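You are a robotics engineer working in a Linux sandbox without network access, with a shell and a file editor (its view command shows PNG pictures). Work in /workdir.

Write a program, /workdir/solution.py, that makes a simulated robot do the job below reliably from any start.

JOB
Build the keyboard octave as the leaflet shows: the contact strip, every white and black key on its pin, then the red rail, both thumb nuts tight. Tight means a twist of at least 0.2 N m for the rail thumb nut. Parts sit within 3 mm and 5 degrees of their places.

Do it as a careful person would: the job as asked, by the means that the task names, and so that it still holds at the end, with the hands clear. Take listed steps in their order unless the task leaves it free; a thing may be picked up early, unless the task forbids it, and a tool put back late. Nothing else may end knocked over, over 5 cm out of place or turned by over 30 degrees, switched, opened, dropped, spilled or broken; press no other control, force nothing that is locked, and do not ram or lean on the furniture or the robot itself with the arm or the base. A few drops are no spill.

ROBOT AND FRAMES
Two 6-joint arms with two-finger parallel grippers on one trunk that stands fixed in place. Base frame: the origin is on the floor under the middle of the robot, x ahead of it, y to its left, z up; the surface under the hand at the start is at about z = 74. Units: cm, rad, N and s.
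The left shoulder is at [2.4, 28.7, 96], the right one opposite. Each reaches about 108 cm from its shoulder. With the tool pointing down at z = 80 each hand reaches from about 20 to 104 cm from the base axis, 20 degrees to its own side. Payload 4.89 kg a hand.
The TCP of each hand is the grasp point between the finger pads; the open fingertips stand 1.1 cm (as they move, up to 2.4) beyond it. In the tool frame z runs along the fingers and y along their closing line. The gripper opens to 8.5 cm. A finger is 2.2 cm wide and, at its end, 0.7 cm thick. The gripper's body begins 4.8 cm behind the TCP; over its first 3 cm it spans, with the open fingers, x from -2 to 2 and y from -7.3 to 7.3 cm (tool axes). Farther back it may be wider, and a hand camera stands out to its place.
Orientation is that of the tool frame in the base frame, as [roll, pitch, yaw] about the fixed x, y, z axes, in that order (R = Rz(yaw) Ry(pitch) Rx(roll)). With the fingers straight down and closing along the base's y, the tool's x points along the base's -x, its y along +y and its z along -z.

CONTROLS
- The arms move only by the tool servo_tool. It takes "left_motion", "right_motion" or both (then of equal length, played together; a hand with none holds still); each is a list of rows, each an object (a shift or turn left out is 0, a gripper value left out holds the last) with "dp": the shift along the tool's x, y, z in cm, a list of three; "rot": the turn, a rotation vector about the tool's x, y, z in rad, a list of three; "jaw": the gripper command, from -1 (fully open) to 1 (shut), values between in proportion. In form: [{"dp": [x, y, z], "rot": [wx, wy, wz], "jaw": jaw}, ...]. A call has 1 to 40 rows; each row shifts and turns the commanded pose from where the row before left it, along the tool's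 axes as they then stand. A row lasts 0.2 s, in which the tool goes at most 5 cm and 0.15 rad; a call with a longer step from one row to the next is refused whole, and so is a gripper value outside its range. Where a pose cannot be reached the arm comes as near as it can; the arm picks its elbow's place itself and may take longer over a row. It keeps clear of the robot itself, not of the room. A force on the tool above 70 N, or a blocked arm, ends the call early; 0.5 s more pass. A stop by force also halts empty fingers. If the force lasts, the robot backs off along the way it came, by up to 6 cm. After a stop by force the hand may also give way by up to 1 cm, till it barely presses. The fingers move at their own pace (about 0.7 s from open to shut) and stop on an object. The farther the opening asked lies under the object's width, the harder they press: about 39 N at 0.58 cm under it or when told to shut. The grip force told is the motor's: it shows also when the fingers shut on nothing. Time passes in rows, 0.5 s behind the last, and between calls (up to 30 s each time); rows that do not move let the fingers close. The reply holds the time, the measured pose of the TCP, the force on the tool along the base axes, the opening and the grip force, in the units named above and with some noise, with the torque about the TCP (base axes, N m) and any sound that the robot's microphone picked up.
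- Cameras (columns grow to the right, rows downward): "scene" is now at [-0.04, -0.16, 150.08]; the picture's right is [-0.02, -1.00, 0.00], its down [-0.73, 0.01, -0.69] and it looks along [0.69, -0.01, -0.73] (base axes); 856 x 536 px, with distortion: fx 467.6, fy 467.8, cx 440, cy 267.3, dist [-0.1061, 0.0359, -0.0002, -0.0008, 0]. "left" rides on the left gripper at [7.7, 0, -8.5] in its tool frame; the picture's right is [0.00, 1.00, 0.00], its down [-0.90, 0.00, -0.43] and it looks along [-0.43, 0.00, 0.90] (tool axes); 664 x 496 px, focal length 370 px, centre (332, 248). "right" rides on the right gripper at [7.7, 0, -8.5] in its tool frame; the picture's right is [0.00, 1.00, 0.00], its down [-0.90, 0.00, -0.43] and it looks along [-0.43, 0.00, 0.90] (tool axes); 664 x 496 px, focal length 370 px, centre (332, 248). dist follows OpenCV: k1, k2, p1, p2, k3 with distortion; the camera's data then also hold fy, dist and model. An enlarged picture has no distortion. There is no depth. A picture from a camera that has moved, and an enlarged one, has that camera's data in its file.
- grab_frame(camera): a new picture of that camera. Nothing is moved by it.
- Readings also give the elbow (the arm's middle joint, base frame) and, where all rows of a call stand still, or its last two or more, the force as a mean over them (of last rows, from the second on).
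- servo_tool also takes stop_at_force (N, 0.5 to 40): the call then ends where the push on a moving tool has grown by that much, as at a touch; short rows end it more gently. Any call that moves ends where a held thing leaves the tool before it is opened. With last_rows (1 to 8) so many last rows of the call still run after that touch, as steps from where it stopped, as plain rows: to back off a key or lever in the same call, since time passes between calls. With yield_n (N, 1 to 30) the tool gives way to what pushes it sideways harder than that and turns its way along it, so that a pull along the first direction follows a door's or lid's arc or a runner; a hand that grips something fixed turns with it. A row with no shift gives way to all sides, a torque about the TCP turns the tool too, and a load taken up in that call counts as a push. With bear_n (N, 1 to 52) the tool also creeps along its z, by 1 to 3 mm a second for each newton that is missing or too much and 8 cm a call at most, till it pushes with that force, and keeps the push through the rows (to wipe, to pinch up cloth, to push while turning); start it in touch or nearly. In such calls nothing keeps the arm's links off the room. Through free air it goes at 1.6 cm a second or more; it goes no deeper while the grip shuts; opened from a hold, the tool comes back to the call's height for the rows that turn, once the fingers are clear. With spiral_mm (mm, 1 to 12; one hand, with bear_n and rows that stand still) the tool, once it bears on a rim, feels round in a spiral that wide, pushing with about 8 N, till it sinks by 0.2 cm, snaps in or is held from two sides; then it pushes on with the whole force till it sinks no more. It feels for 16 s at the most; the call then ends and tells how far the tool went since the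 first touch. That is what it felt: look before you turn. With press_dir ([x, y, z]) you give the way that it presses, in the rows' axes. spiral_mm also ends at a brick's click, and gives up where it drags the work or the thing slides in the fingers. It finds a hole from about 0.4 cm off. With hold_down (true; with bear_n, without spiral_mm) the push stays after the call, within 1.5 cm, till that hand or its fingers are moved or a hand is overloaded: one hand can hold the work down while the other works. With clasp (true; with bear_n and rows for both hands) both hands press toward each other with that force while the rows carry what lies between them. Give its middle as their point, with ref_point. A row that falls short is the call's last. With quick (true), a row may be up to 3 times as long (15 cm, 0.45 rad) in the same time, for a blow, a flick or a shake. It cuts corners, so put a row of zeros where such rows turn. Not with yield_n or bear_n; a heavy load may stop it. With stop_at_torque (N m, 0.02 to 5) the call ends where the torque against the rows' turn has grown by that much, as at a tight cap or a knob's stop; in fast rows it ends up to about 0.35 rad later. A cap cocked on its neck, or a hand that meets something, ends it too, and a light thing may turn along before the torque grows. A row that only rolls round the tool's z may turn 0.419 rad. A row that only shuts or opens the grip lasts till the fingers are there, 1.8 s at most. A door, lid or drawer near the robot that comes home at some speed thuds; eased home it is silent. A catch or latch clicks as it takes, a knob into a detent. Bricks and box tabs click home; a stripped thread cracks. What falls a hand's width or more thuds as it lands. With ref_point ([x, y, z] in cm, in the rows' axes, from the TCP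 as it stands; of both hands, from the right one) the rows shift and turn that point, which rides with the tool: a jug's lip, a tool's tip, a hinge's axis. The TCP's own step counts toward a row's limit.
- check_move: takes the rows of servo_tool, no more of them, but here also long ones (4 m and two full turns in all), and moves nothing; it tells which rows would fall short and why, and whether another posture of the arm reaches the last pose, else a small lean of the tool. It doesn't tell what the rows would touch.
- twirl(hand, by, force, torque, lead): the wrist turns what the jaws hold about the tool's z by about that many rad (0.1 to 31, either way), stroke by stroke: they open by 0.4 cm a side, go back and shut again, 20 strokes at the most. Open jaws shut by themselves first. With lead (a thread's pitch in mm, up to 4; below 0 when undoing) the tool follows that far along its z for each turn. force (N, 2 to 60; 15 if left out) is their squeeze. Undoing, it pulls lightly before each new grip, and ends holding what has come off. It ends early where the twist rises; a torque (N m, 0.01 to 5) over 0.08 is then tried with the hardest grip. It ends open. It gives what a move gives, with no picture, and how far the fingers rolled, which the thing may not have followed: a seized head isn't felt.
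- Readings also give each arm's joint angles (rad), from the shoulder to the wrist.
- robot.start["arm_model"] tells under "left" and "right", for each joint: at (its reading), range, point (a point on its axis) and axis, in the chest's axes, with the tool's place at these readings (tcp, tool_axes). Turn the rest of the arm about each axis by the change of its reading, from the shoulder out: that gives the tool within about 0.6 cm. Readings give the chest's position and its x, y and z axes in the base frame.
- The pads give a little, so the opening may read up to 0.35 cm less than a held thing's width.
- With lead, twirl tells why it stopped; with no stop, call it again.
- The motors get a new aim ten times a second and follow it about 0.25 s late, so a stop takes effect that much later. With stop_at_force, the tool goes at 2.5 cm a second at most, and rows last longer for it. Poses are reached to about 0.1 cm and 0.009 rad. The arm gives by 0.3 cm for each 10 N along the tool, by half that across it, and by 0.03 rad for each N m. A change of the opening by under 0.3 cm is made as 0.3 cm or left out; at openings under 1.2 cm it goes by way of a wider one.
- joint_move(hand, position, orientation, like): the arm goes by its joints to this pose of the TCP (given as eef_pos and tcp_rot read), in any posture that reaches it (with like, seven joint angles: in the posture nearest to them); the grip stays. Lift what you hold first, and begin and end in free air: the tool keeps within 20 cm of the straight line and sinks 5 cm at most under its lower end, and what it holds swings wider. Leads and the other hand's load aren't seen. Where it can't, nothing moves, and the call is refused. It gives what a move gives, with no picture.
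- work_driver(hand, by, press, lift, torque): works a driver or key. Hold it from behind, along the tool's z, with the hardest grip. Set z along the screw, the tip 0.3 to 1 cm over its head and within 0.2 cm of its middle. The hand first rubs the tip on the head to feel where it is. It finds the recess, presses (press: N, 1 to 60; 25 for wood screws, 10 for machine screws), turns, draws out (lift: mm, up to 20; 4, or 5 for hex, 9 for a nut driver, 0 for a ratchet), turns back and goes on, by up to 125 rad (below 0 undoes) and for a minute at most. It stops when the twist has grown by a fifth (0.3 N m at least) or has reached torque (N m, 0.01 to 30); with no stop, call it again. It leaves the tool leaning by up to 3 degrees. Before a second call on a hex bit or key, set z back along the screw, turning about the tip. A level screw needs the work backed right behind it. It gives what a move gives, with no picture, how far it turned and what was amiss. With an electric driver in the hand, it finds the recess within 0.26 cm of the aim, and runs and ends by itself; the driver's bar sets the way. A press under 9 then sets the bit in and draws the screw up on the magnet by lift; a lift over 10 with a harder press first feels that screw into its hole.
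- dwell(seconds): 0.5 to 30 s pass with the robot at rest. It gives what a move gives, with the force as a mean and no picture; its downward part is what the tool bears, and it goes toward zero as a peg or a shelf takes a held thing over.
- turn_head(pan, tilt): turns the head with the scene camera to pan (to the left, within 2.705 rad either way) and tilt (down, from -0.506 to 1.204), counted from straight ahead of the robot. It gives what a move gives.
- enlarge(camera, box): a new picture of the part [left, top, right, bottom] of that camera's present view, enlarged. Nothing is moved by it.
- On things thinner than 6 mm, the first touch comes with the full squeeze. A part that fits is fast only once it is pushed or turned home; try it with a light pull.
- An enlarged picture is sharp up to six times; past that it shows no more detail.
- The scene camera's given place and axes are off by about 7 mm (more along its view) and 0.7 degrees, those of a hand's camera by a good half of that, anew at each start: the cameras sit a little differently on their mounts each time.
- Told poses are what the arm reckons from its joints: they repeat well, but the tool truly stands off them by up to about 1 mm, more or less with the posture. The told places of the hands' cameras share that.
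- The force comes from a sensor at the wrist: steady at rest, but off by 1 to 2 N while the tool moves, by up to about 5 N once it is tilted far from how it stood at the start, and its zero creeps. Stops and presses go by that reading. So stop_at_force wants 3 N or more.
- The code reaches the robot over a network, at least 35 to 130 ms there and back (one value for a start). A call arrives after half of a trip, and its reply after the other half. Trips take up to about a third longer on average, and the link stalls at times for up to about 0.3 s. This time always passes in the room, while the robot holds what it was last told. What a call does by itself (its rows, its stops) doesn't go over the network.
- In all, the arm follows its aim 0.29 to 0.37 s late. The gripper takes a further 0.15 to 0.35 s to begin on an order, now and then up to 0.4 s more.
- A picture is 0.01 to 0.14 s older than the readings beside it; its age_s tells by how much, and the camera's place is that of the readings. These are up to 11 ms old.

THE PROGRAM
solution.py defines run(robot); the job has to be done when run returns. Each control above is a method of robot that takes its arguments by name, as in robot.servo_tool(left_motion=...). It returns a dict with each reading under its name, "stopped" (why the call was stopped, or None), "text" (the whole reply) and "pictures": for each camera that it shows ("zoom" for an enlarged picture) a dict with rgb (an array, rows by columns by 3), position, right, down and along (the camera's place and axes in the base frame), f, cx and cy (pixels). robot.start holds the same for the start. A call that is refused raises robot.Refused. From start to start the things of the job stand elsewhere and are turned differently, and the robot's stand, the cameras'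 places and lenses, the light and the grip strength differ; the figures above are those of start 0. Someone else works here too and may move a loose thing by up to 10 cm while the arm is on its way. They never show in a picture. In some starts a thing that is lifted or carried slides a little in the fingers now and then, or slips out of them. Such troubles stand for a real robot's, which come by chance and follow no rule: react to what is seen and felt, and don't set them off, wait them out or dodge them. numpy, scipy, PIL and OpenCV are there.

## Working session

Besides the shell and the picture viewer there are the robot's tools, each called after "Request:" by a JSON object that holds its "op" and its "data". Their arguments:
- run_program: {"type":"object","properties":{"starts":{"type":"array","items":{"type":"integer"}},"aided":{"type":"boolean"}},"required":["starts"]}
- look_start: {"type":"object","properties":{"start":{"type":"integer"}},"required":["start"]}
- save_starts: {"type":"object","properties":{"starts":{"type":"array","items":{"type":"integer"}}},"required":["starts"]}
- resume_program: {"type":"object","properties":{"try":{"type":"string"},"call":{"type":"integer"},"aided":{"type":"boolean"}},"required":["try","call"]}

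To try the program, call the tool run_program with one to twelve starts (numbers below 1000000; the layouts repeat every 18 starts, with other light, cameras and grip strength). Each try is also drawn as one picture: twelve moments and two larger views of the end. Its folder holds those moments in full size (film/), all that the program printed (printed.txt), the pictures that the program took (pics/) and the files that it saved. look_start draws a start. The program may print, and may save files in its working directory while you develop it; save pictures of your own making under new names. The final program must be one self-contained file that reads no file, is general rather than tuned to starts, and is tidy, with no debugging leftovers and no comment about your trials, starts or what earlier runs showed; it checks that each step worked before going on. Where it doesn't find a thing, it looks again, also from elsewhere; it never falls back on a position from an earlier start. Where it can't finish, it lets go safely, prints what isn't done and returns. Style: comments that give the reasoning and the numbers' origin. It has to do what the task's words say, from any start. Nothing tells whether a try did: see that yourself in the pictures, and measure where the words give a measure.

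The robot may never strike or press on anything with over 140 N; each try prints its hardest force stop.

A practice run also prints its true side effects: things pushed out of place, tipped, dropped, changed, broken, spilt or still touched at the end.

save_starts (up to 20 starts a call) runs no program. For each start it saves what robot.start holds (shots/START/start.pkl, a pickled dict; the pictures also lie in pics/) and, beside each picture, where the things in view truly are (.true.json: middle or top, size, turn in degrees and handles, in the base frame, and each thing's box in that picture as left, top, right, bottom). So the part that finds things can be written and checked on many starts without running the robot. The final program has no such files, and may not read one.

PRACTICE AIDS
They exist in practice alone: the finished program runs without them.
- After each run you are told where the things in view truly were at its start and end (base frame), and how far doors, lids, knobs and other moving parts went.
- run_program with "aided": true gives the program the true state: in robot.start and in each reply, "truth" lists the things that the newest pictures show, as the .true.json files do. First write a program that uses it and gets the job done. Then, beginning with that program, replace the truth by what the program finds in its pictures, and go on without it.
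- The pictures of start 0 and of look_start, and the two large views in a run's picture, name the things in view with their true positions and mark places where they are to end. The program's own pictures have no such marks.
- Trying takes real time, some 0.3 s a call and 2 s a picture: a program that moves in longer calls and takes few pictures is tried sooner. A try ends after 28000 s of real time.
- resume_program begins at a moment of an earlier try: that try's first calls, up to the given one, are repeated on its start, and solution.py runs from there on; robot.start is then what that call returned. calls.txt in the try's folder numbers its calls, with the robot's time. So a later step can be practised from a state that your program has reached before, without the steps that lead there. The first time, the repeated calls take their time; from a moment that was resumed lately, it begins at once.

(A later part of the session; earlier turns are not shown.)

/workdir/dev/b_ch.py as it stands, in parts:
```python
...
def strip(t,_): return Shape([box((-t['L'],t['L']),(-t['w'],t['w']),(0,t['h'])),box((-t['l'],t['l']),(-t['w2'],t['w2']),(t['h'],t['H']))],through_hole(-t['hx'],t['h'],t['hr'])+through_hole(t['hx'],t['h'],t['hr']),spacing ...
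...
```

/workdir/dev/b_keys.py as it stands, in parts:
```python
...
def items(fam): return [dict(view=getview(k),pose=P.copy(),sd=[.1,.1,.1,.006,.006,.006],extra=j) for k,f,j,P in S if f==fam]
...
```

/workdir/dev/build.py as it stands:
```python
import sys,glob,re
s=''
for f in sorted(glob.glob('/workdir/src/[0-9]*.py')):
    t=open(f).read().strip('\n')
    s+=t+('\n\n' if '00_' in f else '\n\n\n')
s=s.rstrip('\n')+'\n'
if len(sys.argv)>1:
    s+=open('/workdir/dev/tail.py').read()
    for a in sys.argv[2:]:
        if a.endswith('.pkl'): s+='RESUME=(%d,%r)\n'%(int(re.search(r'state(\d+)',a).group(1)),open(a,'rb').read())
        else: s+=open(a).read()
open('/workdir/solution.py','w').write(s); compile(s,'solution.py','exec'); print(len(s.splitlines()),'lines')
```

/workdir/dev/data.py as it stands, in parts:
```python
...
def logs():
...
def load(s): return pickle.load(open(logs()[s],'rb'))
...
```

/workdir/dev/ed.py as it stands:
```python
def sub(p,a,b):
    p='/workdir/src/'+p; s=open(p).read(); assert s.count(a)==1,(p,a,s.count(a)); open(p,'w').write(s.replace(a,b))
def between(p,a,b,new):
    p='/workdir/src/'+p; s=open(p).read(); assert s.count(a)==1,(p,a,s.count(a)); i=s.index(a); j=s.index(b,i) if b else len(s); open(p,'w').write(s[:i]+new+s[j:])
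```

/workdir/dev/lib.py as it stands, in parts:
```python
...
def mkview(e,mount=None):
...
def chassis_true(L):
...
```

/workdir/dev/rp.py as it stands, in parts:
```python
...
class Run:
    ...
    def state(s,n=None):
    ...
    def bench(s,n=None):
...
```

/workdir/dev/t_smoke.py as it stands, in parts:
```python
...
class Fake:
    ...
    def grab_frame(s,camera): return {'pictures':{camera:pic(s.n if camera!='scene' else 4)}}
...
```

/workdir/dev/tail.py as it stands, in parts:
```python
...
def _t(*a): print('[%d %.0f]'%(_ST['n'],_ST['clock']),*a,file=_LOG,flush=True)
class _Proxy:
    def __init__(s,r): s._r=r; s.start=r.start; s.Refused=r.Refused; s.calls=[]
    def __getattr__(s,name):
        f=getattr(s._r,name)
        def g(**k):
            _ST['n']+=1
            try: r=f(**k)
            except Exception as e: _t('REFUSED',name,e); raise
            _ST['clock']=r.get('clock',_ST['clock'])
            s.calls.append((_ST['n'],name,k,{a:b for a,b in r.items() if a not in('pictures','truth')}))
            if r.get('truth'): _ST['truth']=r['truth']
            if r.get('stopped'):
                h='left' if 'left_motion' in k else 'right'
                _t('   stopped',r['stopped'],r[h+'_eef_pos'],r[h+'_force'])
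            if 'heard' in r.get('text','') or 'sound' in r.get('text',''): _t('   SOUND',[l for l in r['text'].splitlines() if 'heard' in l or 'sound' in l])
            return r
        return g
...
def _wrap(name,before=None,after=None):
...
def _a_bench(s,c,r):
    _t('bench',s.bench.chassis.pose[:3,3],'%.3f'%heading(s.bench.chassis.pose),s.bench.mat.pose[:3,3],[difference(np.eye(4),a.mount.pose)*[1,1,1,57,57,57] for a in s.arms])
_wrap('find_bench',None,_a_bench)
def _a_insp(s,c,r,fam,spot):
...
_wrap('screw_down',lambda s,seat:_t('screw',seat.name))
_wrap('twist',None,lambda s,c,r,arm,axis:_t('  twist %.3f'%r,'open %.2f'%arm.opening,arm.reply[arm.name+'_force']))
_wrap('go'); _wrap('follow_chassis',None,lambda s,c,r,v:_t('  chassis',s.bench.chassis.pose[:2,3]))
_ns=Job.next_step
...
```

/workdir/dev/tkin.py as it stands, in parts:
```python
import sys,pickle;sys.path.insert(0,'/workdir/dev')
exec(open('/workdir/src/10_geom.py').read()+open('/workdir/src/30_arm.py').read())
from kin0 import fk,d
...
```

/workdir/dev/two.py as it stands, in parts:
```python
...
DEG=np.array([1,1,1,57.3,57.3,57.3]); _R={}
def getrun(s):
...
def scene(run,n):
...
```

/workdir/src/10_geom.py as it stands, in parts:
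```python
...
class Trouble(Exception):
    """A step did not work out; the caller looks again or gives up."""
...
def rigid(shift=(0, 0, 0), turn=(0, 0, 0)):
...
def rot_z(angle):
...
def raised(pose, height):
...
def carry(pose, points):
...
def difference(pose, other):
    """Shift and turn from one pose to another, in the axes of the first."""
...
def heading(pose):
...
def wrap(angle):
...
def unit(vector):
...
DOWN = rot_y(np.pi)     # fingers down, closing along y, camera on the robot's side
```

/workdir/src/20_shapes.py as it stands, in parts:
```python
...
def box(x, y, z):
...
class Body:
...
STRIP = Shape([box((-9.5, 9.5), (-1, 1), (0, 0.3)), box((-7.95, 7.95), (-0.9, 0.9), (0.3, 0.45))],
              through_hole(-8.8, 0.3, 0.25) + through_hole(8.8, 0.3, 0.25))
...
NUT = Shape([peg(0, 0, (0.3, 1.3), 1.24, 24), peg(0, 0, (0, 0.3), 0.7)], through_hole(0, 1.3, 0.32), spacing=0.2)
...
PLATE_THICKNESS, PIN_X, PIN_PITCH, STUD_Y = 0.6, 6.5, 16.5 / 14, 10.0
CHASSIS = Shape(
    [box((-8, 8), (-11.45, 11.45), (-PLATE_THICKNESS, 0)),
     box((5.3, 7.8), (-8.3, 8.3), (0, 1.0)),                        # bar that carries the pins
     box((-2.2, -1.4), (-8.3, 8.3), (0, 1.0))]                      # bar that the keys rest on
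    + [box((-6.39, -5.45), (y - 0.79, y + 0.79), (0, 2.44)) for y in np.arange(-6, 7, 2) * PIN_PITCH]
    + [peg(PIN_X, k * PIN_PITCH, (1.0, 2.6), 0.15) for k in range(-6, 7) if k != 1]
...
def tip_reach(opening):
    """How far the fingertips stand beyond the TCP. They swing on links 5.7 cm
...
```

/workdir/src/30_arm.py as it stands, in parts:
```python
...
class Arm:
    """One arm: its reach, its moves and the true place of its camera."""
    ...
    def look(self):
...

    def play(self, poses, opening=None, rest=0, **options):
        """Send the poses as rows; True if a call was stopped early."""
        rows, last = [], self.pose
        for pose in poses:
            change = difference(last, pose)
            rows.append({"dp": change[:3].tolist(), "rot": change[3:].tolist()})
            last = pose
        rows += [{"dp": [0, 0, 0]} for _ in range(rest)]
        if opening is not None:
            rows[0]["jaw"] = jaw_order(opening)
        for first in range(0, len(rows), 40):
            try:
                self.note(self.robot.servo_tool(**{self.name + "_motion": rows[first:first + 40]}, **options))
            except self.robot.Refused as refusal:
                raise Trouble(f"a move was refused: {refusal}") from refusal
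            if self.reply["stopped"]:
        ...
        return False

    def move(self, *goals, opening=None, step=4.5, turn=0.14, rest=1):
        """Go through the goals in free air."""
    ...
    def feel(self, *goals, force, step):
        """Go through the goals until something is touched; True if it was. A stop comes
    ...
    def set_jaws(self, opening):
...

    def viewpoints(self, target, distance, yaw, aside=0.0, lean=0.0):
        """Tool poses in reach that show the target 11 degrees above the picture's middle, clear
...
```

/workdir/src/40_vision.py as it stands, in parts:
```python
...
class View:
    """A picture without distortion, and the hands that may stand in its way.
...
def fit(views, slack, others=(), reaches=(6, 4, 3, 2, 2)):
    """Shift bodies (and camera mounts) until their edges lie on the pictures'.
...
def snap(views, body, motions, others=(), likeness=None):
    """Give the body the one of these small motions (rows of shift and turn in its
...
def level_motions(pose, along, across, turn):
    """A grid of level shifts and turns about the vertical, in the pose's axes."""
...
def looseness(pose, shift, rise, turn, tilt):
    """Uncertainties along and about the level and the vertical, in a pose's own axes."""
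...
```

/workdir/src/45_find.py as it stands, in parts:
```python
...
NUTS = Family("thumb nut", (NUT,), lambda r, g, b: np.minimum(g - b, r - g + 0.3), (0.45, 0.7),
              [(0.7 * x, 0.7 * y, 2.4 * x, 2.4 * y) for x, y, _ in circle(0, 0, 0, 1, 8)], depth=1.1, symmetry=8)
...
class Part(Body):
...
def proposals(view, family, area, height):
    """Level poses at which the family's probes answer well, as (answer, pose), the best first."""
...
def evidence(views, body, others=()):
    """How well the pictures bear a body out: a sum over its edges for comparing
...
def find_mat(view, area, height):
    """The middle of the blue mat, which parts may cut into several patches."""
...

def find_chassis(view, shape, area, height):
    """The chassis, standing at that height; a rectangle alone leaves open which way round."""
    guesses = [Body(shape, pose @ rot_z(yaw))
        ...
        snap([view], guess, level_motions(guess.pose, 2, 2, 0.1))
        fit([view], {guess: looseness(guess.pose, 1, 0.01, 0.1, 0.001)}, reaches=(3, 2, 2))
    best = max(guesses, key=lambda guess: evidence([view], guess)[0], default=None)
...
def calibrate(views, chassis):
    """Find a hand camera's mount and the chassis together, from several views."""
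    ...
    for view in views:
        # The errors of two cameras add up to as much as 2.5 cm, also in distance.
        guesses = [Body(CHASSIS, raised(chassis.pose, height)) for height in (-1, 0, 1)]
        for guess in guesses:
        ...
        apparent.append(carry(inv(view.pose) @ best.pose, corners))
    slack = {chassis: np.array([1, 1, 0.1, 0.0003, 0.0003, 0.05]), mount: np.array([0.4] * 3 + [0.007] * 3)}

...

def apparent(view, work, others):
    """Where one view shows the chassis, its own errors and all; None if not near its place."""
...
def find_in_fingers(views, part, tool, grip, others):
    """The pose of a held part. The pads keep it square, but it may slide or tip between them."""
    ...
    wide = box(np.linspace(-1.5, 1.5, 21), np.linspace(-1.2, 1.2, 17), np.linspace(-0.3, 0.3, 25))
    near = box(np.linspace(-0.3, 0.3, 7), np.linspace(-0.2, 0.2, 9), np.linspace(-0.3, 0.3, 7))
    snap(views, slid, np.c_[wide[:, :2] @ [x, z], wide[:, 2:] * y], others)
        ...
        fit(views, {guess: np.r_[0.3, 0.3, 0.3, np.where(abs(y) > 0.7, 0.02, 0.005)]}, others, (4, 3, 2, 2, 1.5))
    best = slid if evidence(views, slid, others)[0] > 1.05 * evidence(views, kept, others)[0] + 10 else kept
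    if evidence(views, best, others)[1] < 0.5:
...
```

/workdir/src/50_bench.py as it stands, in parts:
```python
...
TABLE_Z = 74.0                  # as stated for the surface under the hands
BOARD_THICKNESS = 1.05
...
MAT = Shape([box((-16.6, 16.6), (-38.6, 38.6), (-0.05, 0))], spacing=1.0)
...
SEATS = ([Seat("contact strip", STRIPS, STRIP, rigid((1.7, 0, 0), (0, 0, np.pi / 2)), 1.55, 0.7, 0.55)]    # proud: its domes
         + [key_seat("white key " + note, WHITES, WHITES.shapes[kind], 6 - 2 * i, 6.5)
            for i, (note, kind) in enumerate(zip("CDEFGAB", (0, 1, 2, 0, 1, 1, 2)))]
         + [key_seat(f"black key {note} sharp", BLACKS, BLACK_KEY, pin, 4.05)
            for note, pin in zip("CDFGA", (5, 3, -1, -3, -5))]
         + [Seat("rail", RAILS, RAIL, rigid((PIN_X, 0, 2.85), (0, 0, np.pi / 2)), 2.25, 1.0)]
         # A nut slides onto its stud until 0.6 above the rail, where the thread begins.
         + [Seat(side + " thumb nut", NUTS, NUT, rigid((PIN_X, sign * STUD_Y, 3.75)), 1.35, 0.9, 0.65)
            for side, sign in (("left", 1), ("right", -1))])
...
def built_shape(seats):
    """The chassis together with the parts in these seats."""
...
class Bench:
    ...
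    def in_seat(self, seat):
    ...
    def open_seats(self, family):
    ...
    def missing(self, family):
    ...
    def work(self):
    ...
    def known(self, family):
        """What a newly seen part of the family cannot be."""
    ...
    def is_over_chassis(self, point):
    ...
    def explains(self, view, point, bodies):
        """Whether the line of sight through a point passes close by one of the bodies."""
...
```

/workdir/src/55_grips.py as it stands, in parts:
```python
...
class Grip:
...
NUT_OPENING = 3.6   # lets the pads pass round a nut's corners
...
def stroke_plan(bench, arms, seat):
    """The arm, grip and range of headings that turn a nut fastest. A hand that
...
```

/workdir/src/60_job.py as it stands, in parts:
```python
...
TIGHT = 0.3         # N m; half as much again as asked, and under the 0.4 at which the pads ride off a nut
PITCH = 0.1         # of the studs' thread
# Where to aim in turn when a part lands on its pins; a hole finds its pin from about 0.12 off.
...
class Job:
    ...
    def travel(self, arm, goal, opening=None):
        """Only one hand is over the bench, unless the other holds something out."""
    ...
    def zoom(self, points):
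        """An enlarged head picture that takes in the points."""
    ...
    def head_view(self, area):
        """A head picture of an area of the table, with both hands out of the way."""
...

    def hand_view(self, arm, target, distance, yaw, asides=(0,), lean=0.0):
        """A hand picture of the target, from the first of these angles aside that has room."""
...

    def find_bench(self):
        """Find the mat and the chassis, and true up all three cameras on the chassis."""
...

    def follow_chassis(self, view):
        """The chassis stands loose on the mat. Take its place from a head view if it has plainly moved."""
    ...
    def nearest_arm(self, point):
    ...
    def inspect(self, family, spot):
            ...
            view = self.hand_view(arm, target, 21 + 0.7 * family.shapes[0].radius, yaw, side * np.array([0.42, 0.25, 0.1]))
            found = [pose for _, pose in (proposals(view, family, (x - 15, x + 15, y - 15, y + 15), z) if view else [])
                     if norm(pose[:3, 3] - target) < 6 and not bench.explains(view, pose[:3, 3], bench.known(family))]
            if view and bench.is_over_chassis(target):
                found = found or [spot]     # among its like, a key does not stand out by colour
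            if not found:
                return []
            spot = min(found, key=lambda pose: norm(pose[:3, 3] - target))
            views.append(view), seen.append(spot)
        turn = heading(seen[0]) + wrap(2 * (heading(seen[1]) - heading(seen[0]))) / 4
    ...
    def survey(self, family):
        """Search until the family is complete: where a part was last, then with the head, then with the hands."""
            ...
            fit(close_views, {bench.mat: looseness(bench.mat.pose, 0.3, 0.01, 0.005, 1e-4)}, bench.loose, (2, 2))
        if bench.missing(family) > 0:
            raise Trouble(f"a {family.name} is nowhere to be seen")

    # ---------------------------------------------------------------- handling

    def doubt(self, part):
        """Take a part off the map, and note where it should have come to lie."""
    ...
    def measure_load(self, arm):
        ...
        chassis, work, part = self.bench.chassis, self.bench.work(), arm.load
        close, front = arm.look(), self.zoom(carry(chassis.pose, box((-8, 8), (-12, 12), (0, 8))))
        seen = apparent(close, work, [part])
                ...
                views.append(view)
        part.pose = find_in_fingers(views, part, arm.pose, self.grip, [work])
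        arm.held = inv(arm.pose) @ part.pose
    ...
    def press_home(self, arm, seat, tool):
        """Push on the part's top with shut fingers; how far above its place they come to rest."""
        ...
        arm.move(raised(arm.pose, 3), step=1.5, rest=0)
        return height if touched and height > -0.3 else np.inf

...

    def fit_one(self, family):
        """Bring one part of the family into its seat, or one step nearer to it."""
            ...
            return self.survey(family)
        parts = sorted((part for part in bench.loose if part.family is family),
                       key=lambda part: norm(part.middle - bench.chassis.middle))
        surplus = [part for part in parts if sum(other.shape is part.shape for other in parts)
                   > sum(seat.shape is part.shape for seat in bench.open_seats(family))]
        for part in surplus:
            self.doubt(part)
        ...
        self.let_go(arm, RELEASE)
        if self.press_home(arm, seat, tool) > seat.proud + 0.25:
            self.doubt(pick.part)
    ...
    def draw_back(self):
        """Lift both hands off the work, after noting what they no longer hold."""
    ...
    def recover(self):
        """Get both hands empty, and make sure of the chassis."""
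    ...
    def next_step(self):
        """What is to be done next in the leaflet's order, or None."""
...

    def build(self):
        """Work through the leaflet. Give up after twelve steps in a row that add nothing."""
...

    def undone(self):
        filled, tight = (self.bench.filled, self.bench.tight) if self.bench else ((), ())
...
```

```bash
cd /workdir; export OMP_NUM_THREADS=1; cat > /tmp/e3.py <<'E'
exec(open('/workdir/dev/ed.py').read())
sub('30_arm.py','''    def play(self, poses, opening=None, rest=0, **options):
        """Send the poses as rows; True if a call was stopped early."""
        rows, last = [], self.pose
''','''    def play(self, poses, opening=None, rest=0, origin=None, **options):
        """Send the poses as rows; True if a call was stopped early. Rows go on from the commanded pose.
        In free air the measured one stands for it; a hand that is held back needs it given as origin."""
        rows, last = [], self.pose if origin is None else origin
''')
sub('30_arm.py','''    def viewpoints(self''','''    def twist(self, axis):
        """The torque on the hand about the vertical through a point, in N m."""
        lever = (self.pose[:3, 3] - axis) / 100
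        return self.reply[self.name + "_ft_torque"][2] + np.cross(lever, self.reply[self.name + "_force"])[2]

    def viewpoints(self''')

# calibration
sub('45_find.py',"        # The errors of two cameras add up to as much as 2.5 cm, also in distance.\n","        # The errors of two views add up to as much as 2.5 cm, also in distance.\n")
sub('45_find.py',"chassis: np.array([1, 1, 0.1, 0.0003, 0.0003, 0.05])","chassis: np.array([1, 1, 0.02, 0.0003, 0.0003, 0.05])")
sub('45_find.py','''def apparent(view''','''def calibrate_head(wide, enlarged, chassis, seen):
    """Find the head camera's mount on the chassis, whose middle it showed at another point."""
    wide.mount.pose = rigid(turn=np.cross(*unit(carry(inv(wide.told), [seen, chassis.middle]))))
    for view in (wide, enlarged):
        fit([view], {view.mount: (0.7, 0.7, 1.5, 0.012, 0.012, 0.012), Body(chassis.shape, chassis.pose): [1e-4] * 6})
    if evidence([enlarged], chassis)[1] < 0.7:
        raise Trouble("the head's view of the chassis does not agree with the hands'")


def apparent(view''')
between('45_find.py',"    near = box(","    best = slid if","""    near = box(np.linspace(-0.3, 0.3, 7), np.linspace(-0.2, 0.2, 9), [0])
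    snap(views, slid, np.c_[wide[:, :2] @ [x, z], wide[:, 2:] * y], others)
    # One view tells little of a small part's depth, so the grip's own counts for much there.
    slack = np.r_[np.where(abs(z) > 0.7, 0.03, 0.3), np.where(abs(y) > 0.7, 0.02, 0.005)]
    for guess in (kept, slid):
        snap(views, guess, np.c_[near @ [x, y, z], 0 * near], others)
        fit(views, {guess: slack}, others, (4, 3, 2, 2, 1.5))
""")
sub('50_bench.py',"rigid((PIN_X, sign * STUD_Y, 3.75)), 1.35, 0.9, 0.65)","rigid((PIN_X, sign * STUD_Y, 3.75)), 1.35, 0.65, 0.6)")

between('60_job.py',"    def find_bench(self)","    def follow_chassis",'''    def sound_chassis(self):
        """The head may misjudge the chassis' distance by 4 cm. Find it from close by, and its height by touch."""
        chassis = self.bench.chassis
        arm, (x, y, z) = self.nearest_arm(chassis.middle), chassis.pose[:3, 3]
        view = self.hand_view(arm, chassis.middle, 35, 0)
        if view is None:
            raise Trouble("the chassis is out of reach")
        chassis.pose = find_chassis(view, CHASSIS, (x - 8, x + 8, y - 6, y + 6), z).pose
        touching = chassis.pose @ rigid((1.7, 3 * arm.side, tip_reach(0))) @ DOWN     # between the two bars
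        self.travel(arm, raised(touching, 3), 0)
        if not arm.feel(raised(touching, -1.5), force=4, step=0.2):
            raise Trouble("the chassis is not where it seemed to be")
        chassis.pose = raised(chassis.pose, arm.pose[2, 3] - touching[2, 3])
        arm.move(raised(arm.pose, 3), step=1.5, rest=0)

    def find_bench(self):
        """Find the mat and the chassis, and true up all three cameras on the chassis."""
        within_reach, top = (45, 115, -62, 62), TABLE_Z + BOARD_THICKNESS
        for pan, tilt in ((0, 0.76), (0.35, 0.85), (-0.35, 0.85), (0, 0.6)):
            self.robot.turn_head(pan=pan, tilt=tilt)
            self.head.pose = np.eye(4)
            self.scene = View(self.robot.grab_frame(camera="scene")["pictures"]["scene"], self.head)
            try:
                wide = self.head_view(within_reach)
                x, y = find_mat(wide, within_reach, top)
                chassis = find_chassis(wide, CHASSIS, (x - 17, x + 17, y - 39, y + 39), top + PLATE_THICKNESS)
                mat, seen, enlarged = Body(MAT, rigid((x, y, top))), chassis.middle, self.chassis_view(chassis)
                self.bench = Bench(chassis, mat)
                self.sound_chassis()
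                for arm in self.arms:
                    angles = ((0, 0.35, 0), (0, -0.35, 0), (-1.1 * arm.side, 0, 0), (0.5 * arm.side, 0, 0.4))
                    views = [self.hand_view(arm, chassis.pose[:3, 3], 29, yaw, [aside], lean) for yaw, aside, lean in angles]
                    calibrate([view for view in views if view], chassis)
                calibrate_head(wide, enlarged, chassis, seen)
                top = chassis.pose[2, 3] - PLATE_THICKNESS
                mat.pose = rigid((*find_mat(wide, within_reach, top), top), (0, 0, heading(chassis.pose)))
                return snap([wide], mat, level_motions(mat.pose, 1, 1, 0.03), [chassis], blueness)
            except Trouble as trouble:
                print("Looking again:", trouble)
                self.draw_back()
        self.bench = None
        raise Trouble("the chassis was not found")

''')
sub('60_job.py','''    def hand_view(self''','''    def chassis_view(self, chassis):
        return self.zoom(carry(chassis.pose, box((-8, 8), (-12, 12), (0, 8))))

    def hand_view(self''')
sub('60_job.py','''            found = [pose for _, pose in (proposals(view, family, (x - 15, x + 15, y - 15, y + 15), z) if view else [])
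                     if norm(pose[:3, 3] - target) < 6 and not bench.explains(view, pose[:3, 3], bench.known(family))]
            if view and bench.is_over_chassis(target):
                found = found or [spot]     # among its like, a key does not stand out by colour
            if not found:
                return []
            spot = min(found, key=lambda pose: norm(pose[:3, 3] - target))
''','''            found = [(answer - norm(pose[:3, 3] - target) / 12, pose)
                     for answer, pose in (proposals(view, family, (x - 15, x + 15, y - 15, y + 15), z) if view else [])
                     if norm(pose[:3, 3] - target) < 6 and not bench.explains(view, pose[:3, 3], bench.known(family))]
            if view and bench.is_over_chassis(target):
                found.append((0.3, spot))   # among its like, a key does not stand out by colour
            if not found:
                return []
            spot = max(found, key=lambda option: option[0])[1]
''')
sub('60_job.py',"""        if bench.missing(family) > 0:
            raise Trouble(f"a {family.name} is nowhere to be seen")
""","""        if bench.missing(family) == len(bench.open_seats(family)) > 0:
            raise Trouble(f"a {family.name} is nowhere to be seen")
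""")
sub('60_job.py',"""        if bench.missing(family) > 0:
            return self.survey(family)
        parts = sorted((part for part in bench.loose if part.family is family),
                       key=lambda part: norm(part.middle - bench.chassis.middle))
""","""        parts = sorted((part for part in bench.loose if part.family is family),
                       key=lambda part: norm(part.middle - bench.chassis.middle))
        if self.doubted or not parts:
            return self.survey(family)
""")
between('60_job.py',"        close, front = arm.look()","        part.pose = find_in_fingers","""        close, views = arm.look(), []
        for view in (close, self.chassis_view(chassis)):
            seen = apparent(view, work, [part])
            if seen is not None:
                if view is close:
                    chassis.pose = work.pose = rigid((*seen[:2, 3], chassis.pose[2, 3]), (0, 0, heading(seen)))
                view.mount = Body(None, inv(view.told) @ work.pose @ inv(seen) @ view.pose)
                views.append(view)
        if not views:
            raise Trouble("the chassis is not where it was")
""")
between('60_job.py',"        return height if touched and","    def fit_one",'''        return height if touched else np.inf

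    def screw_down(self, seat):
        """Run the nut down in strokes, and tighten it in small steps once it resists."""
        arm, grip, start, end, turn = stroke_plan(self.bench, self.arms, seat)
        nut, middle = self.bench.in_seat(seat), (start + end) / 2

        def tool(angle):
            """The hand at a heading about the stud; it sinks with the thread as it turns."""
            return raised(nut.pose, PITCH * (angle - end) / (2 * np.pi)) @ rot_z(angle) @ grip.pose

        def swing(begin, goal, **options):
            angles = np.linspace(begin, goal, int(abs(goal - begin) / turn) + 2)[1:]
            return arm.play([tool(angle) for angle in angles], origin=tool(begin), **options)

        def take_hold():
            arm.move(tool(start), rest=0)
            arm.set_jaws(0)
            if arm.opening < 1:     # no more than the stud
                self.bench.filled.remove(seat)
                self.doubt(Part(NUT, nut.pose, NUTS))
                raise Trouble(f"the {seat.name} is not on its stud")

        def go_back():
            arm.set_jaws(NUT_OPENING)
            swing(middle + wrap(heading(inv(nut.pose) @ arm.pose @ inv(grip.pose)) - middle), start)

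        def tighten():
            """The most twist that the nut takes. The pads roll up to 0.7 rad on its knurl before they bite."""
            idle, twists = arm.twist(nut.middle), []
            take_hold()
            for angle in np.arange(start, max(start - 1.3, end + 0.07), -0.07):
                swing(angle, angle - 0.07)
                twists.append(arm.twist(nut.middle) - idle)
                if twists[-1] > TIGHT:
                    break
            go_back()
            return max(twists)

        self.travel(arm, raised(tool(start), 3.5), NUT_OPENING)
        arm.feel(tool(start), force=5, step=0.4)
        if norm(difference(arm.pose, tool(start))[:3]) > 0.3:
            raise Trouble(f"something is in the way of the {seat.name}")
        # The nut has 6.3 turns to go; the rest is for what the pads lose in each stroke.
        for _ in range(int(10 * 2 * np.pi / (start - end))):
            take_hold()
            resisted = swing(start, end, stop_at_torque=0.15)
            go_back()
            twist = tighten() if resisted else 0
            if twist > TIGHT - 0.06:
                if self.press_home(arm, seat, tool(start)) > 0.3:
                    raise Trouble(f"the {seat.name} binds above the rail")
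                print(f"The {seat.name} is tight at {twist:.2f} N m.")
                return self.bench.tight.append(seat)
        raise Trouble(f"the {seat.name} does not get tight")

''')
sub('60_job.py',"        if self.press_home(arm, seat, tool) > seat.proud + 0.25:","        if abs(self.press_home(arm, seat, tool) - seat.proud) > 0.3:")
between('60_job.py',"    def build(self)","    def undone",'''    def clock(self):
        return max(arm.reply["clock"] for arm in self.arms)

    def build(self):
        """Work through the leaflet, for as long as it gets on."""
        left, deadline, shaken = None, np.inf, False
        while self.clock() < deadline:
            try:
                if shaken:
                    self.recover()
                shaken, step = False, self.next_step()
                if step is None:
                    return
                step()
            except Trouble as trouble:
                print("Setback:", trouble)
                shaken = True
            if left is None or len(self.undone()) < left:
                left, deadline = len(self.undone()), self.clock() + PATIENCE

''')
sub('60_job.py',"PITCH = 0.1 ","PATIENCE = 600      # s without a part added; the slowest step, turning a key over, takes a third of it\nPITCH = 0.1 ")
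E
python /tmp/e3.py; python - <<'E'
p='/workdir/dev/tail.py'; s=open(p).read()
s=s.replace("_wrap('twist',None,lambda s,c,r,arm,axis:_t('  twist %.3f'%r,'open %.2f'%arm.opening,arm.reply[arm.name+'_force']))\n",
"_tw=Arm.twist\ndef _twist(a,axis):\n    r=_tw(a,axis); _t('  twist %.3f'%r,'open %.2f'%a.opening,a.reply[a.name+'_force']); return r\nArm.twist=_twist\n_wrap('sound_chassis',lambda s:s.bench.chassis.pose[:3,3],lambda s,c,r:_t('sounded',c,s.bench.chassis.pose[:3,3]))\n")
s=s.replace("_t('   stopped',r['stopped'],","_t('   stop',r['stopped'][11:75],")
s=s.replace("            _ST['n']+=1\n","            _ST['n']+=1\n            if _ST['clock']>LIMIT: raise SystemError('dev time limit')\n")
s=s.replace("class _Proxy:","LIMIT=2100\nclass _Proxy:")
s=s.replace("for a in s.arms])\n_wrap('find_bench'","for a in s.arms],difference(np.eye(4),s.head.pose)*[1,1,1,57,57,57])\n_wrap('find_bench'")
open(p,'w').write(s)
E
cat > dev/t_c4.py <<'E'
exec(open('/workdir/dev/lib.py').read())
within_reach, top = (45, 115, -62, 62), TABLE_Z + BOARD_THICKNESS
for run,C in (('016_start8',(86,-6)),('016_start14',(86,-1)),('016_start18',(81,-1)),('016_start3',(81,4)),('016_start37',(81,14))):
    R=Run(run); ns=sorted(R.file); head=Body(None,np.eye(4)); wide=R.view(ns[1],head)
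    x, y = find_mat(wide, within_reach, top); ch = find_chassis(wide, CHASSIS, (x - 17, x + 17, y - 39, y + 39), top + PLATE_THICKNESS); seen=ch.middle; x,y,z=ch.pose[:3,3]
    out=[]
    for n in ns[2:6]:
        v=R.view(n,Body(None,np.eye(4)))
        try: f=find_chassis(v,CHASSIS,(x-8,x+8,y-6,y+6),z); out.append((f.pose[:2,3]-C).round(1))
        except Trouble: out.append('FAIL')
    print(run,(ch.pose[:2,3]-C).round(1),out)
    if run=='016_start8': continue
    st=R.state(22); ch.pose=st['chassis']; H=pickle.load(open(R.d+'/held.pkl','rb')); h=H[0]; en=R.view(h['n'],head); en.hands.append(Body(STRIP,h['after']))
    try: calibrate_head(wide,en,ch,seen)
    except Trouble: print('FAIL')
    print('   ',(difference(np.eye(4),head.pose)*[1,1,1,57,57,57]).round(2),evidence([en],ch)[1],evidence([wide],ch)[1],find_mat(wide,within_reach,top)-C)
    print('   ',[round(evidence([R.view(h['n'],head)],Body(built_shape(tuple(SEATS[i] for i in h['filled'])),ch.pose),[Body(SEATS[h['seat']].shape,h['after'])])[1],2) for h in H[2:20:4]])
E
python dev/t_c4.py
```

```text
016_start8 [-3.7  0.7] [array([0.1, 5.1]), 'FAIL', 'FAIL', 'FAIL']
016_start14 [-2.8  0.9] ['FAIL', array([-0. , -4.5]), array([ 0.2, -4.6]), 'FAIL']
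    [ 0.63  0.11 -0.98  1.06  0.16  0.02] 0.9664659993839422 0.9453034959205064 [-2.25 -0.  ]
    [np.float64(0.9), np.float64(0.92), np.float64(0.94), np.float64(0.94), np.float64(0.94)]
016_start18 [-1.   0.2] ['FAIL', 'FAIL', 'FAIL', 'FAIL']
    [ 0.43  0.17  0.32  0.39 -0.12 -0.1 ] 0.9481747434723409 0.9548997410088774 [-2.25 -0.  ]
    [np.float64(0.89), np.float64(0.92), np.float64(0.91), np.float64(0.94), np.float64(0.95)]
016_start3 [-0.1  0.4] ['FAIL', array([-0.1, -4.7]), array([-0. , -4.6]), 'FAIL']
    [-0.23  0.52 -0.08  0.35  0.28 -0.14] 0.9324815445711657 0.9318655249044167 [-1.875  0.125]
    [np.float64(0.87), np.float64(0.89), np.float64(0.93), np.float64(0.93), np.float64(0.92)]
016_start37 [ 1.9 -0.3] ['FAIL', 'FAIL', array([-0.1,  4.9]), 'FAIL']
    [-0.4   0.83 -0.8  -0.37  0.03  0.44] 0.9734166257595067 0.9783801787426248 [-2.5  0. ]
    [np.float64(0.89), np.float64(0.92), np.float64(0.91), np.float64(0.92), np.float64(0.92)]
```

```bash
cd /workdir; export OMP_NUM_THREADS=1; sed -i 's/(x - 8, x + 8, y - 6, y + 6)/(x - 16, x + 16, y - 18, y + 18)/' src/60_job.py; cat > dev/t_c5.py <<'E'
exec(open('/workdir/dev/lib.py').read())
rng=np.random.default_rng(0)
def sets():
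    for run,C in (('016_start8',(86,-6)),('016_start14',(86,-1)),('016_start18',(81,-1)),('016_start3',(81,4)),('016_start37',(81,14))):
        R=Run(run); yield run,[R.view(n,Body(None,np.eye(4))) for n in sorted(R.file)[2:6]],np.array(C)
    for s in logs():
        L=load(s); yield s,[mkview(e) for e in L if e['tag']=='calib'][:4],chassis_true(L)[:2]
for s,V,C in sets():
    out=[]
    for v in V:
        x,y=C+rng.uniform(-1,1,2)*[4,1.5]
        try: f=find_chassis(v,CHASSIS,(x-16,x+16,y-18,y+18),75.65); out.append('%.1f,%.1f,%.0f(%.2f)'%(*(f.pose[:2,3]-C),np.degrees(heading(f.pose)),evidence([v],f)[1]))
        except Trouble: out.append('FAIL')
    print(s,*out,flush=True)
E
python dev/t_c5.py
```

```text
016_start8 0.0,0.3,0(0.74) 0.1,0.8,0(0.67) 0.6,0.1,0(0.87) -0.3,0.7,0(0.77)
016_start14 -0.1,0.2,0(0.92) -0.1,0.3,0(0.94) 0.2,0.2,0(0.98) -0.3,0.2,0(0.90)
016_start18 0.6,0.0,-0(0.64) 0.7,0.1,-0(0.62) 0.5,-0.7,-0(0.74) 0.5,0.5,-0(0.75)
016_start3 0.0,0.1,-0(0.97) -0.1,0.0,-0(0.82) 0.0,0.1,-0(0.96) -0.0,0.1,-0(0.89)
016_start37 -0.4,-0.2,-1(0.84) -0.5,-0.2,-0(0.98) -0.1,0.2,-0(0.97) -0.4,-0.5,-0(0.87)
19 0.3,-0.0,-0(0.78) 0.2,-0.3,-0(0.86) 0.1,-0.0,-1(0.80) 0.3,-0.2,0(0.69)
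23 -0.1,-0.4,-0(0.85) -0.2,-0.3,-0(0.84) 0.2,-0.3,-0(0.94) -0.1,-0.4,-0(0.91)
32 -0.3,-0.3,0(0.79) -0.5,0.1,-0(0.89) 0.1,-0.5,0(0.76) -0.5,-0.1,-0(0.89)
36 -0.0,-0.3,-0(0.95) -0.1,-0.3,-0(0.95) 0.0,-0.3,-0(0.94) -0.1,-0.3,-0(0.89)
40 0.4,-0.2,-0(0.89) 0.1,-0.5,-0(0.88) 0.4,0.2,-0(0.90) 0.4,-0.5,-0(0.71)
44 0.7,0.2,1(0.66) 0.6,-0.3,0(0.70) 0.5,0.7,1(0.69) 0.9,-0.2,0(0.87)
47 0.9,-0.3,0(0.75) 0.4,-0.8,0(0.84) 1.0,0.6,0(0.89) 0.9,-0.7,0(0.92)
51 -0.1,-0.0,-0(0.55) -0.3,0.0,0(0.58) -0.0,-0.1,-0(0.59) 0.0,0.1,-1(0.61)
56 -0.6,0.2,-0(0.78) -0.2,0.5,0(0.86) -0.5,-0.5,-0(0.72) -0.5,0.4,-0(0.85)
60 0.1,0.3,-0(0.94) 0.4,0.1,-0(0.96) -0.3,0.1,-0(0.96) 0.3,0.2,-0(0.88)
66 0.0,-0.7,0(0.79) -0.3,-0.3,-0(0.77) 0.5,-0.5,-0(0.78) -0.2,-0.6,-0(0.77)
75 0.1,-0.0,-0(0.96) 0.0,-0.1,-1(0.94) 0.1,0.1,-1(0.95) 0.0,-0.1,-1(0.90)
79 0.1,0.5,0(0.89) 0.3,0.2,0(0.87) -0.4,0.4,-0(0.82) 0.3,0.3,0(0.78)
102 -0.0,0.1,0(0.68) 0.0,0.1,0(0.71) FAIL -0.2,0.3,0(0.66)
104 0.1,0.2,-0(0.96) 0.1,0.2,0(0.97) 0.3,-0.1,0(0.99) -0.1,0.2,0(0.90)
105 -0.0,-0.1,-0(0.92) -0.1,-0.1,-0(0.92) -0.1,-0.2,-0(0.92) -0.1,-0.1,-0(0.90)
91 -0.4,0.2,-0(0.94) -0.5,0.1,-0(0.92) -0.1,0.5,-0(0.95) -0.5,-0.1,-0(0.92)
93 0.4,0.1,0(0.68) 0.3,-0.3,-1(0.69) -0.3,-0.8,-0(0.59) 0.6,-0.0,-0(0.57)
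97 0.1,-0.3,0(0.96) 0.1,-0.2,0(0.95) -0.3,-0.2,0(0.94) 0.3,-0.2,0(0.91)
```

```bash
cd /workdir; export OMP_NUM_THREADS=1; cat > /tmp/e3.py <<'E'
exec(open('/workdir/dev/ed.py').read())
sub('45_find.py','''def find_chassis(view, shape, area, height):
    """The chassis, standing at that height; a rectangle alone leaves open which way round."""''',
'''def find_chassis(view, shape, area, height, rise=0.01):
    """The chassis, at that height give or take the rise; a rectangle alone leaves open which way round."""''')
sub('45_find.py',"looseness(guess.pose, 1, 0.01, 0.1, 0.001)}, reaches=(3, 2, 2))","looseness(guess.pose, 1, rise, 0.1, 0.001)}, reaches=(5, 4, 3, 2, 2))")
sub('60_job.py',"""        chassis.pose = find_chassis(view, CHASSIS, (x - 16, x + 16, y - 18, y + 18), z).pose
""","""        chassis.pose = find_chassis(view, CHASSIS, (x - 16, x + 16, y - 18, y + 18), z, rise=1).pose
        chassis.pose[2, 3] = z
""")
E
python /tmp/e3.py; sed -i 's/y+18),75.65)/y+18),75.65,1)/' dev/t_c5.py; python dev/t_c5.py | grep -E "^(016|51|93|102|44|47|19)"; cat > dev/t_nut.py <<'E'
exec(open('/workdir/dev/two.py').read())
import re
for run in ('016_start18','016_start37'):
    R=getrun(run); T={int(l[1:].split()[0]):l.split('open')[1].strip() for l in open(R.d+'/trace.txt') if '  load' in l}
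    for n,h in R.H.items():
        if h['seat']<14: continue
        h,V,work,part,ev=scene(run,n); part.pose=h['tool']@inv(h['grip']); g=Grip(h['grip'],2.48,0,0)
        for VV in (V,V[:1]):
            p=Body(NUT,find_in_fingers(VV,part,h['tool'],g,[work])); print(n,len(VV),difference(part.pose,p.pose)*DEG,p.middle-work.pose[:3,3],[round(evidence([v],p,[work])[1],2) for v in V],T[n])
E
python dev/t_nut.py
```

```text
016_start8 0.2,0.5,0(0.91) 0.3,0.6,0(0.97) 0.7,0.1,0(0.97) 0.1,0.5,0(0.93)
016_start14 -0.1,0.2,0(0.96) -0.0,0.2,0(0.96) 0.2,0.2,0(0.97) -0.2,0.2,0(0.89)
016_start18 0.9,0.0,-0(0.97) 0.8,0.1,-0(0.95) 0.4,-0.7,-0(0.95) 0.9,0.3,-0(0.91)
016_start3 -0.0,0.1,-0(0.97) -0.1,0.1,-0(0.92) -0.0,0.1,-0(0.97) -0.1,0.1,-0(0.91)
016_start37 -0.4,-0.2,-0(0.98) -0.5,-0.2,-0(0.98) -0.1,0.2,-0(0.97) -0.3,-0.5,-0(0.90)
19 0.2,-0.1,-0(0.96) 0.1,-0.2,-0(0.97) 0.1,-0.0,-0(0.98) -0.0,-0.1,-0(0.89)
44 1.0,0.3,0(0.98) 0.8,-0.5,0(0.97) 0.5,0.8,0(0.98) 0.9,-0.2,0(0.89)
47 1.1,-0.3,0(0.98) 0.4,-0.9,0(0.98) 1.0,0.6,0(0.98) 0.9,-0.7,0(0.89)
51 -0.1,-0.1,-0(0.91) -0.2,0.1,-0(0.94) 0.0,-0.1,-0(0.93) -0.4,0.1,-0(0.85)
102 0.0,0.2,0(0.95) 0.0,0.2,0(0.96) 0.1,0.1,0(0.96) 0.1,0.0,0(0.95)
93 0.3,-0.3,-0(0.97) 0.2,-0.3,-0(0.97) -0.2,-0.5,-0(0.96) 0.2,-0.0,-0(0.87)
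472 2 [-0.163 -0.008  0.032 -0.024  2.252  0.01 ] [ 6.418 -9.977  7.89 ] [np.float64(0.97), np.float64(0.95)] 2.60 7.6, -11.0, 83.5] yaw-92.0 tilt2
472 1 [-0.134  0.    -0.013 -0.001  2.068  0.004] [ 6.445 -9.969  7.846] [np.float64(0.97), np.float64(0.92)] 2.60 7.6, -11.0, 83.5] yaw-92.0 tilt2
476 2 [-0.162 -0.019  0.017 -0.022  2.26   0.013] [  6.614 -10.031   5.69 ] [np.float64(0.97), np.float64(1.0)] 2.60 7.7, -11.1, 81.3] yaw-92.0 tilt2
476 1 [-0.15  -0.012  0.002 -0.009 -0.607  0.012] [  6.594 -10.024   5.675] [np.float64(0.97), np.float64(0.69)] 2.60 7.7, -11.1, 81.3] yaw-92.0 tilt2
489 2 [-0.015 -0.002  0.022 -0.062 -0.419 -0.001] [6.56  9.952 7.63 ] [np.float64(1.0), 0.0] 2.60 [87.7, 8.9, 83.3] yaw-90.0 tilt0
489 1 [-0.015 -0.002  0.022 -0.062 -0.419 -0.001] [6.56  9.952 7.63 ] [np.float64(1.0), 0.0] 2.60 [87.7, 8.9, 83.3] yaw-90.0 tilt0
494 2 [ 0.019  0.013  0.027 -0.028 -0.587 -0.007] [ 6.391 10.007  4.961] [np.float64(1.0), 0.0] 2.60 [87.5, 9.0, 80.7] yaw-90.0 tilt0
494 1 [ 0.019  0.013  0.027 -0.028 -0.587 -0.007] [ 6.391 10.007  4.961] [np.float64(1.0), 0.0] 2.60 [87.5, 9.0, 80.7] yaw-90.0 tilt0
590 2 [-0.001 -0.063  0.013  0.013 -0.898  0.002] [  6.624 -10.247   7.825] [np.float64(0.96), np.float64(1.0)] 2.60 [87.7, 3.7, 83.5] yaw-89.0 tilt2
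590 1 [-0.012 -0.06   0.025  0.042 -0.733  0.002] [  6.615 -10.244   7.837] [np.float64(0.96), np.float64(0.96)] 2.60 [87.7, 3.7, 83.5] yaw-89.0 tilt2
595 2 [-0.059 -0.037 -0.003 -0.    -0.479 -0.005] [ 6.376 -9.992  5.014] [np.float64(0.97), np.float64(1.0)] 2.60 [87.4, 3.9, 80.7] yaw-88.0 tilt0
595 1 [-0.063 -0.035  0.001  0.004 -0.358 -0.004] [ 6.373 -9.989  5.017] [np.float64(0.97), np.float64(1.0)] 2.60 [87.4, 3.9, 80.7] yaw-88.0 tilt0
609 2 [-0.117 -0.149  0.011 -0.052  0.194  0.001] [6.16  9.976 7.688] [np.float64(0.96), np.float64(0.97)] 2.60 87.2, 23.9, 83.3] yaw-90.0 tilt0
609 1 [-0.118 -0.148  0.004 -0.023  0.398  0.002] [6.161 9.977 7.681] [np.float64(0.96), np.float64(0.97)] 2.60 87.2, 23.9, 83.3] yaw-90.0 tilt0
614 2 [-0.045 -0.173 -0.02  -0.038  0.523  0.   ] [6.561 9.967 4.987] [np.float64(0.98), np.float64(1.0)] 2.60 87.6, 23.9, 80.7] yaw-90.0 tilt0
614 1 [-0.062 -0.175  0.006 -0.015  0.779  0.003] [6.547 9.964 5.012] [np.float64(0.98), np.float64(1.0)] 2.60 87.6, 23.9, 80.7] yaw-90.0 tilt0
```

```bash
cd /workdir && ls && wc -l src/* && ls runs | tail -20 && python dev/build.py dev && python -m pyflakes solution.py | head -30
```

```text
dev
pics
runs
shots
solution.py
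src
src_bak1
src_bak2
src_old
start0
    9 src/00_head.py
   81 src/10_geom.py
  160 src/20_shapes.py
  140 src/30_arm.py
  177 src/40_vision.py
  263 src/45_find.py
  121 src/50_bench.py
  211 src/55_grips.py
  495 src/60_job.py
 1657 total
011_start104
011_start105
011_start91
011_start93
011_start97
012_start0
012_start1
012_start13
012_start5
013_start0
014_start0
014_start1
014_start5
015_start0
016_start14
016_start18
016_start3
016_start37
016_start41
016_start8
1781 lines
python3.13: No module named pyflakes
```

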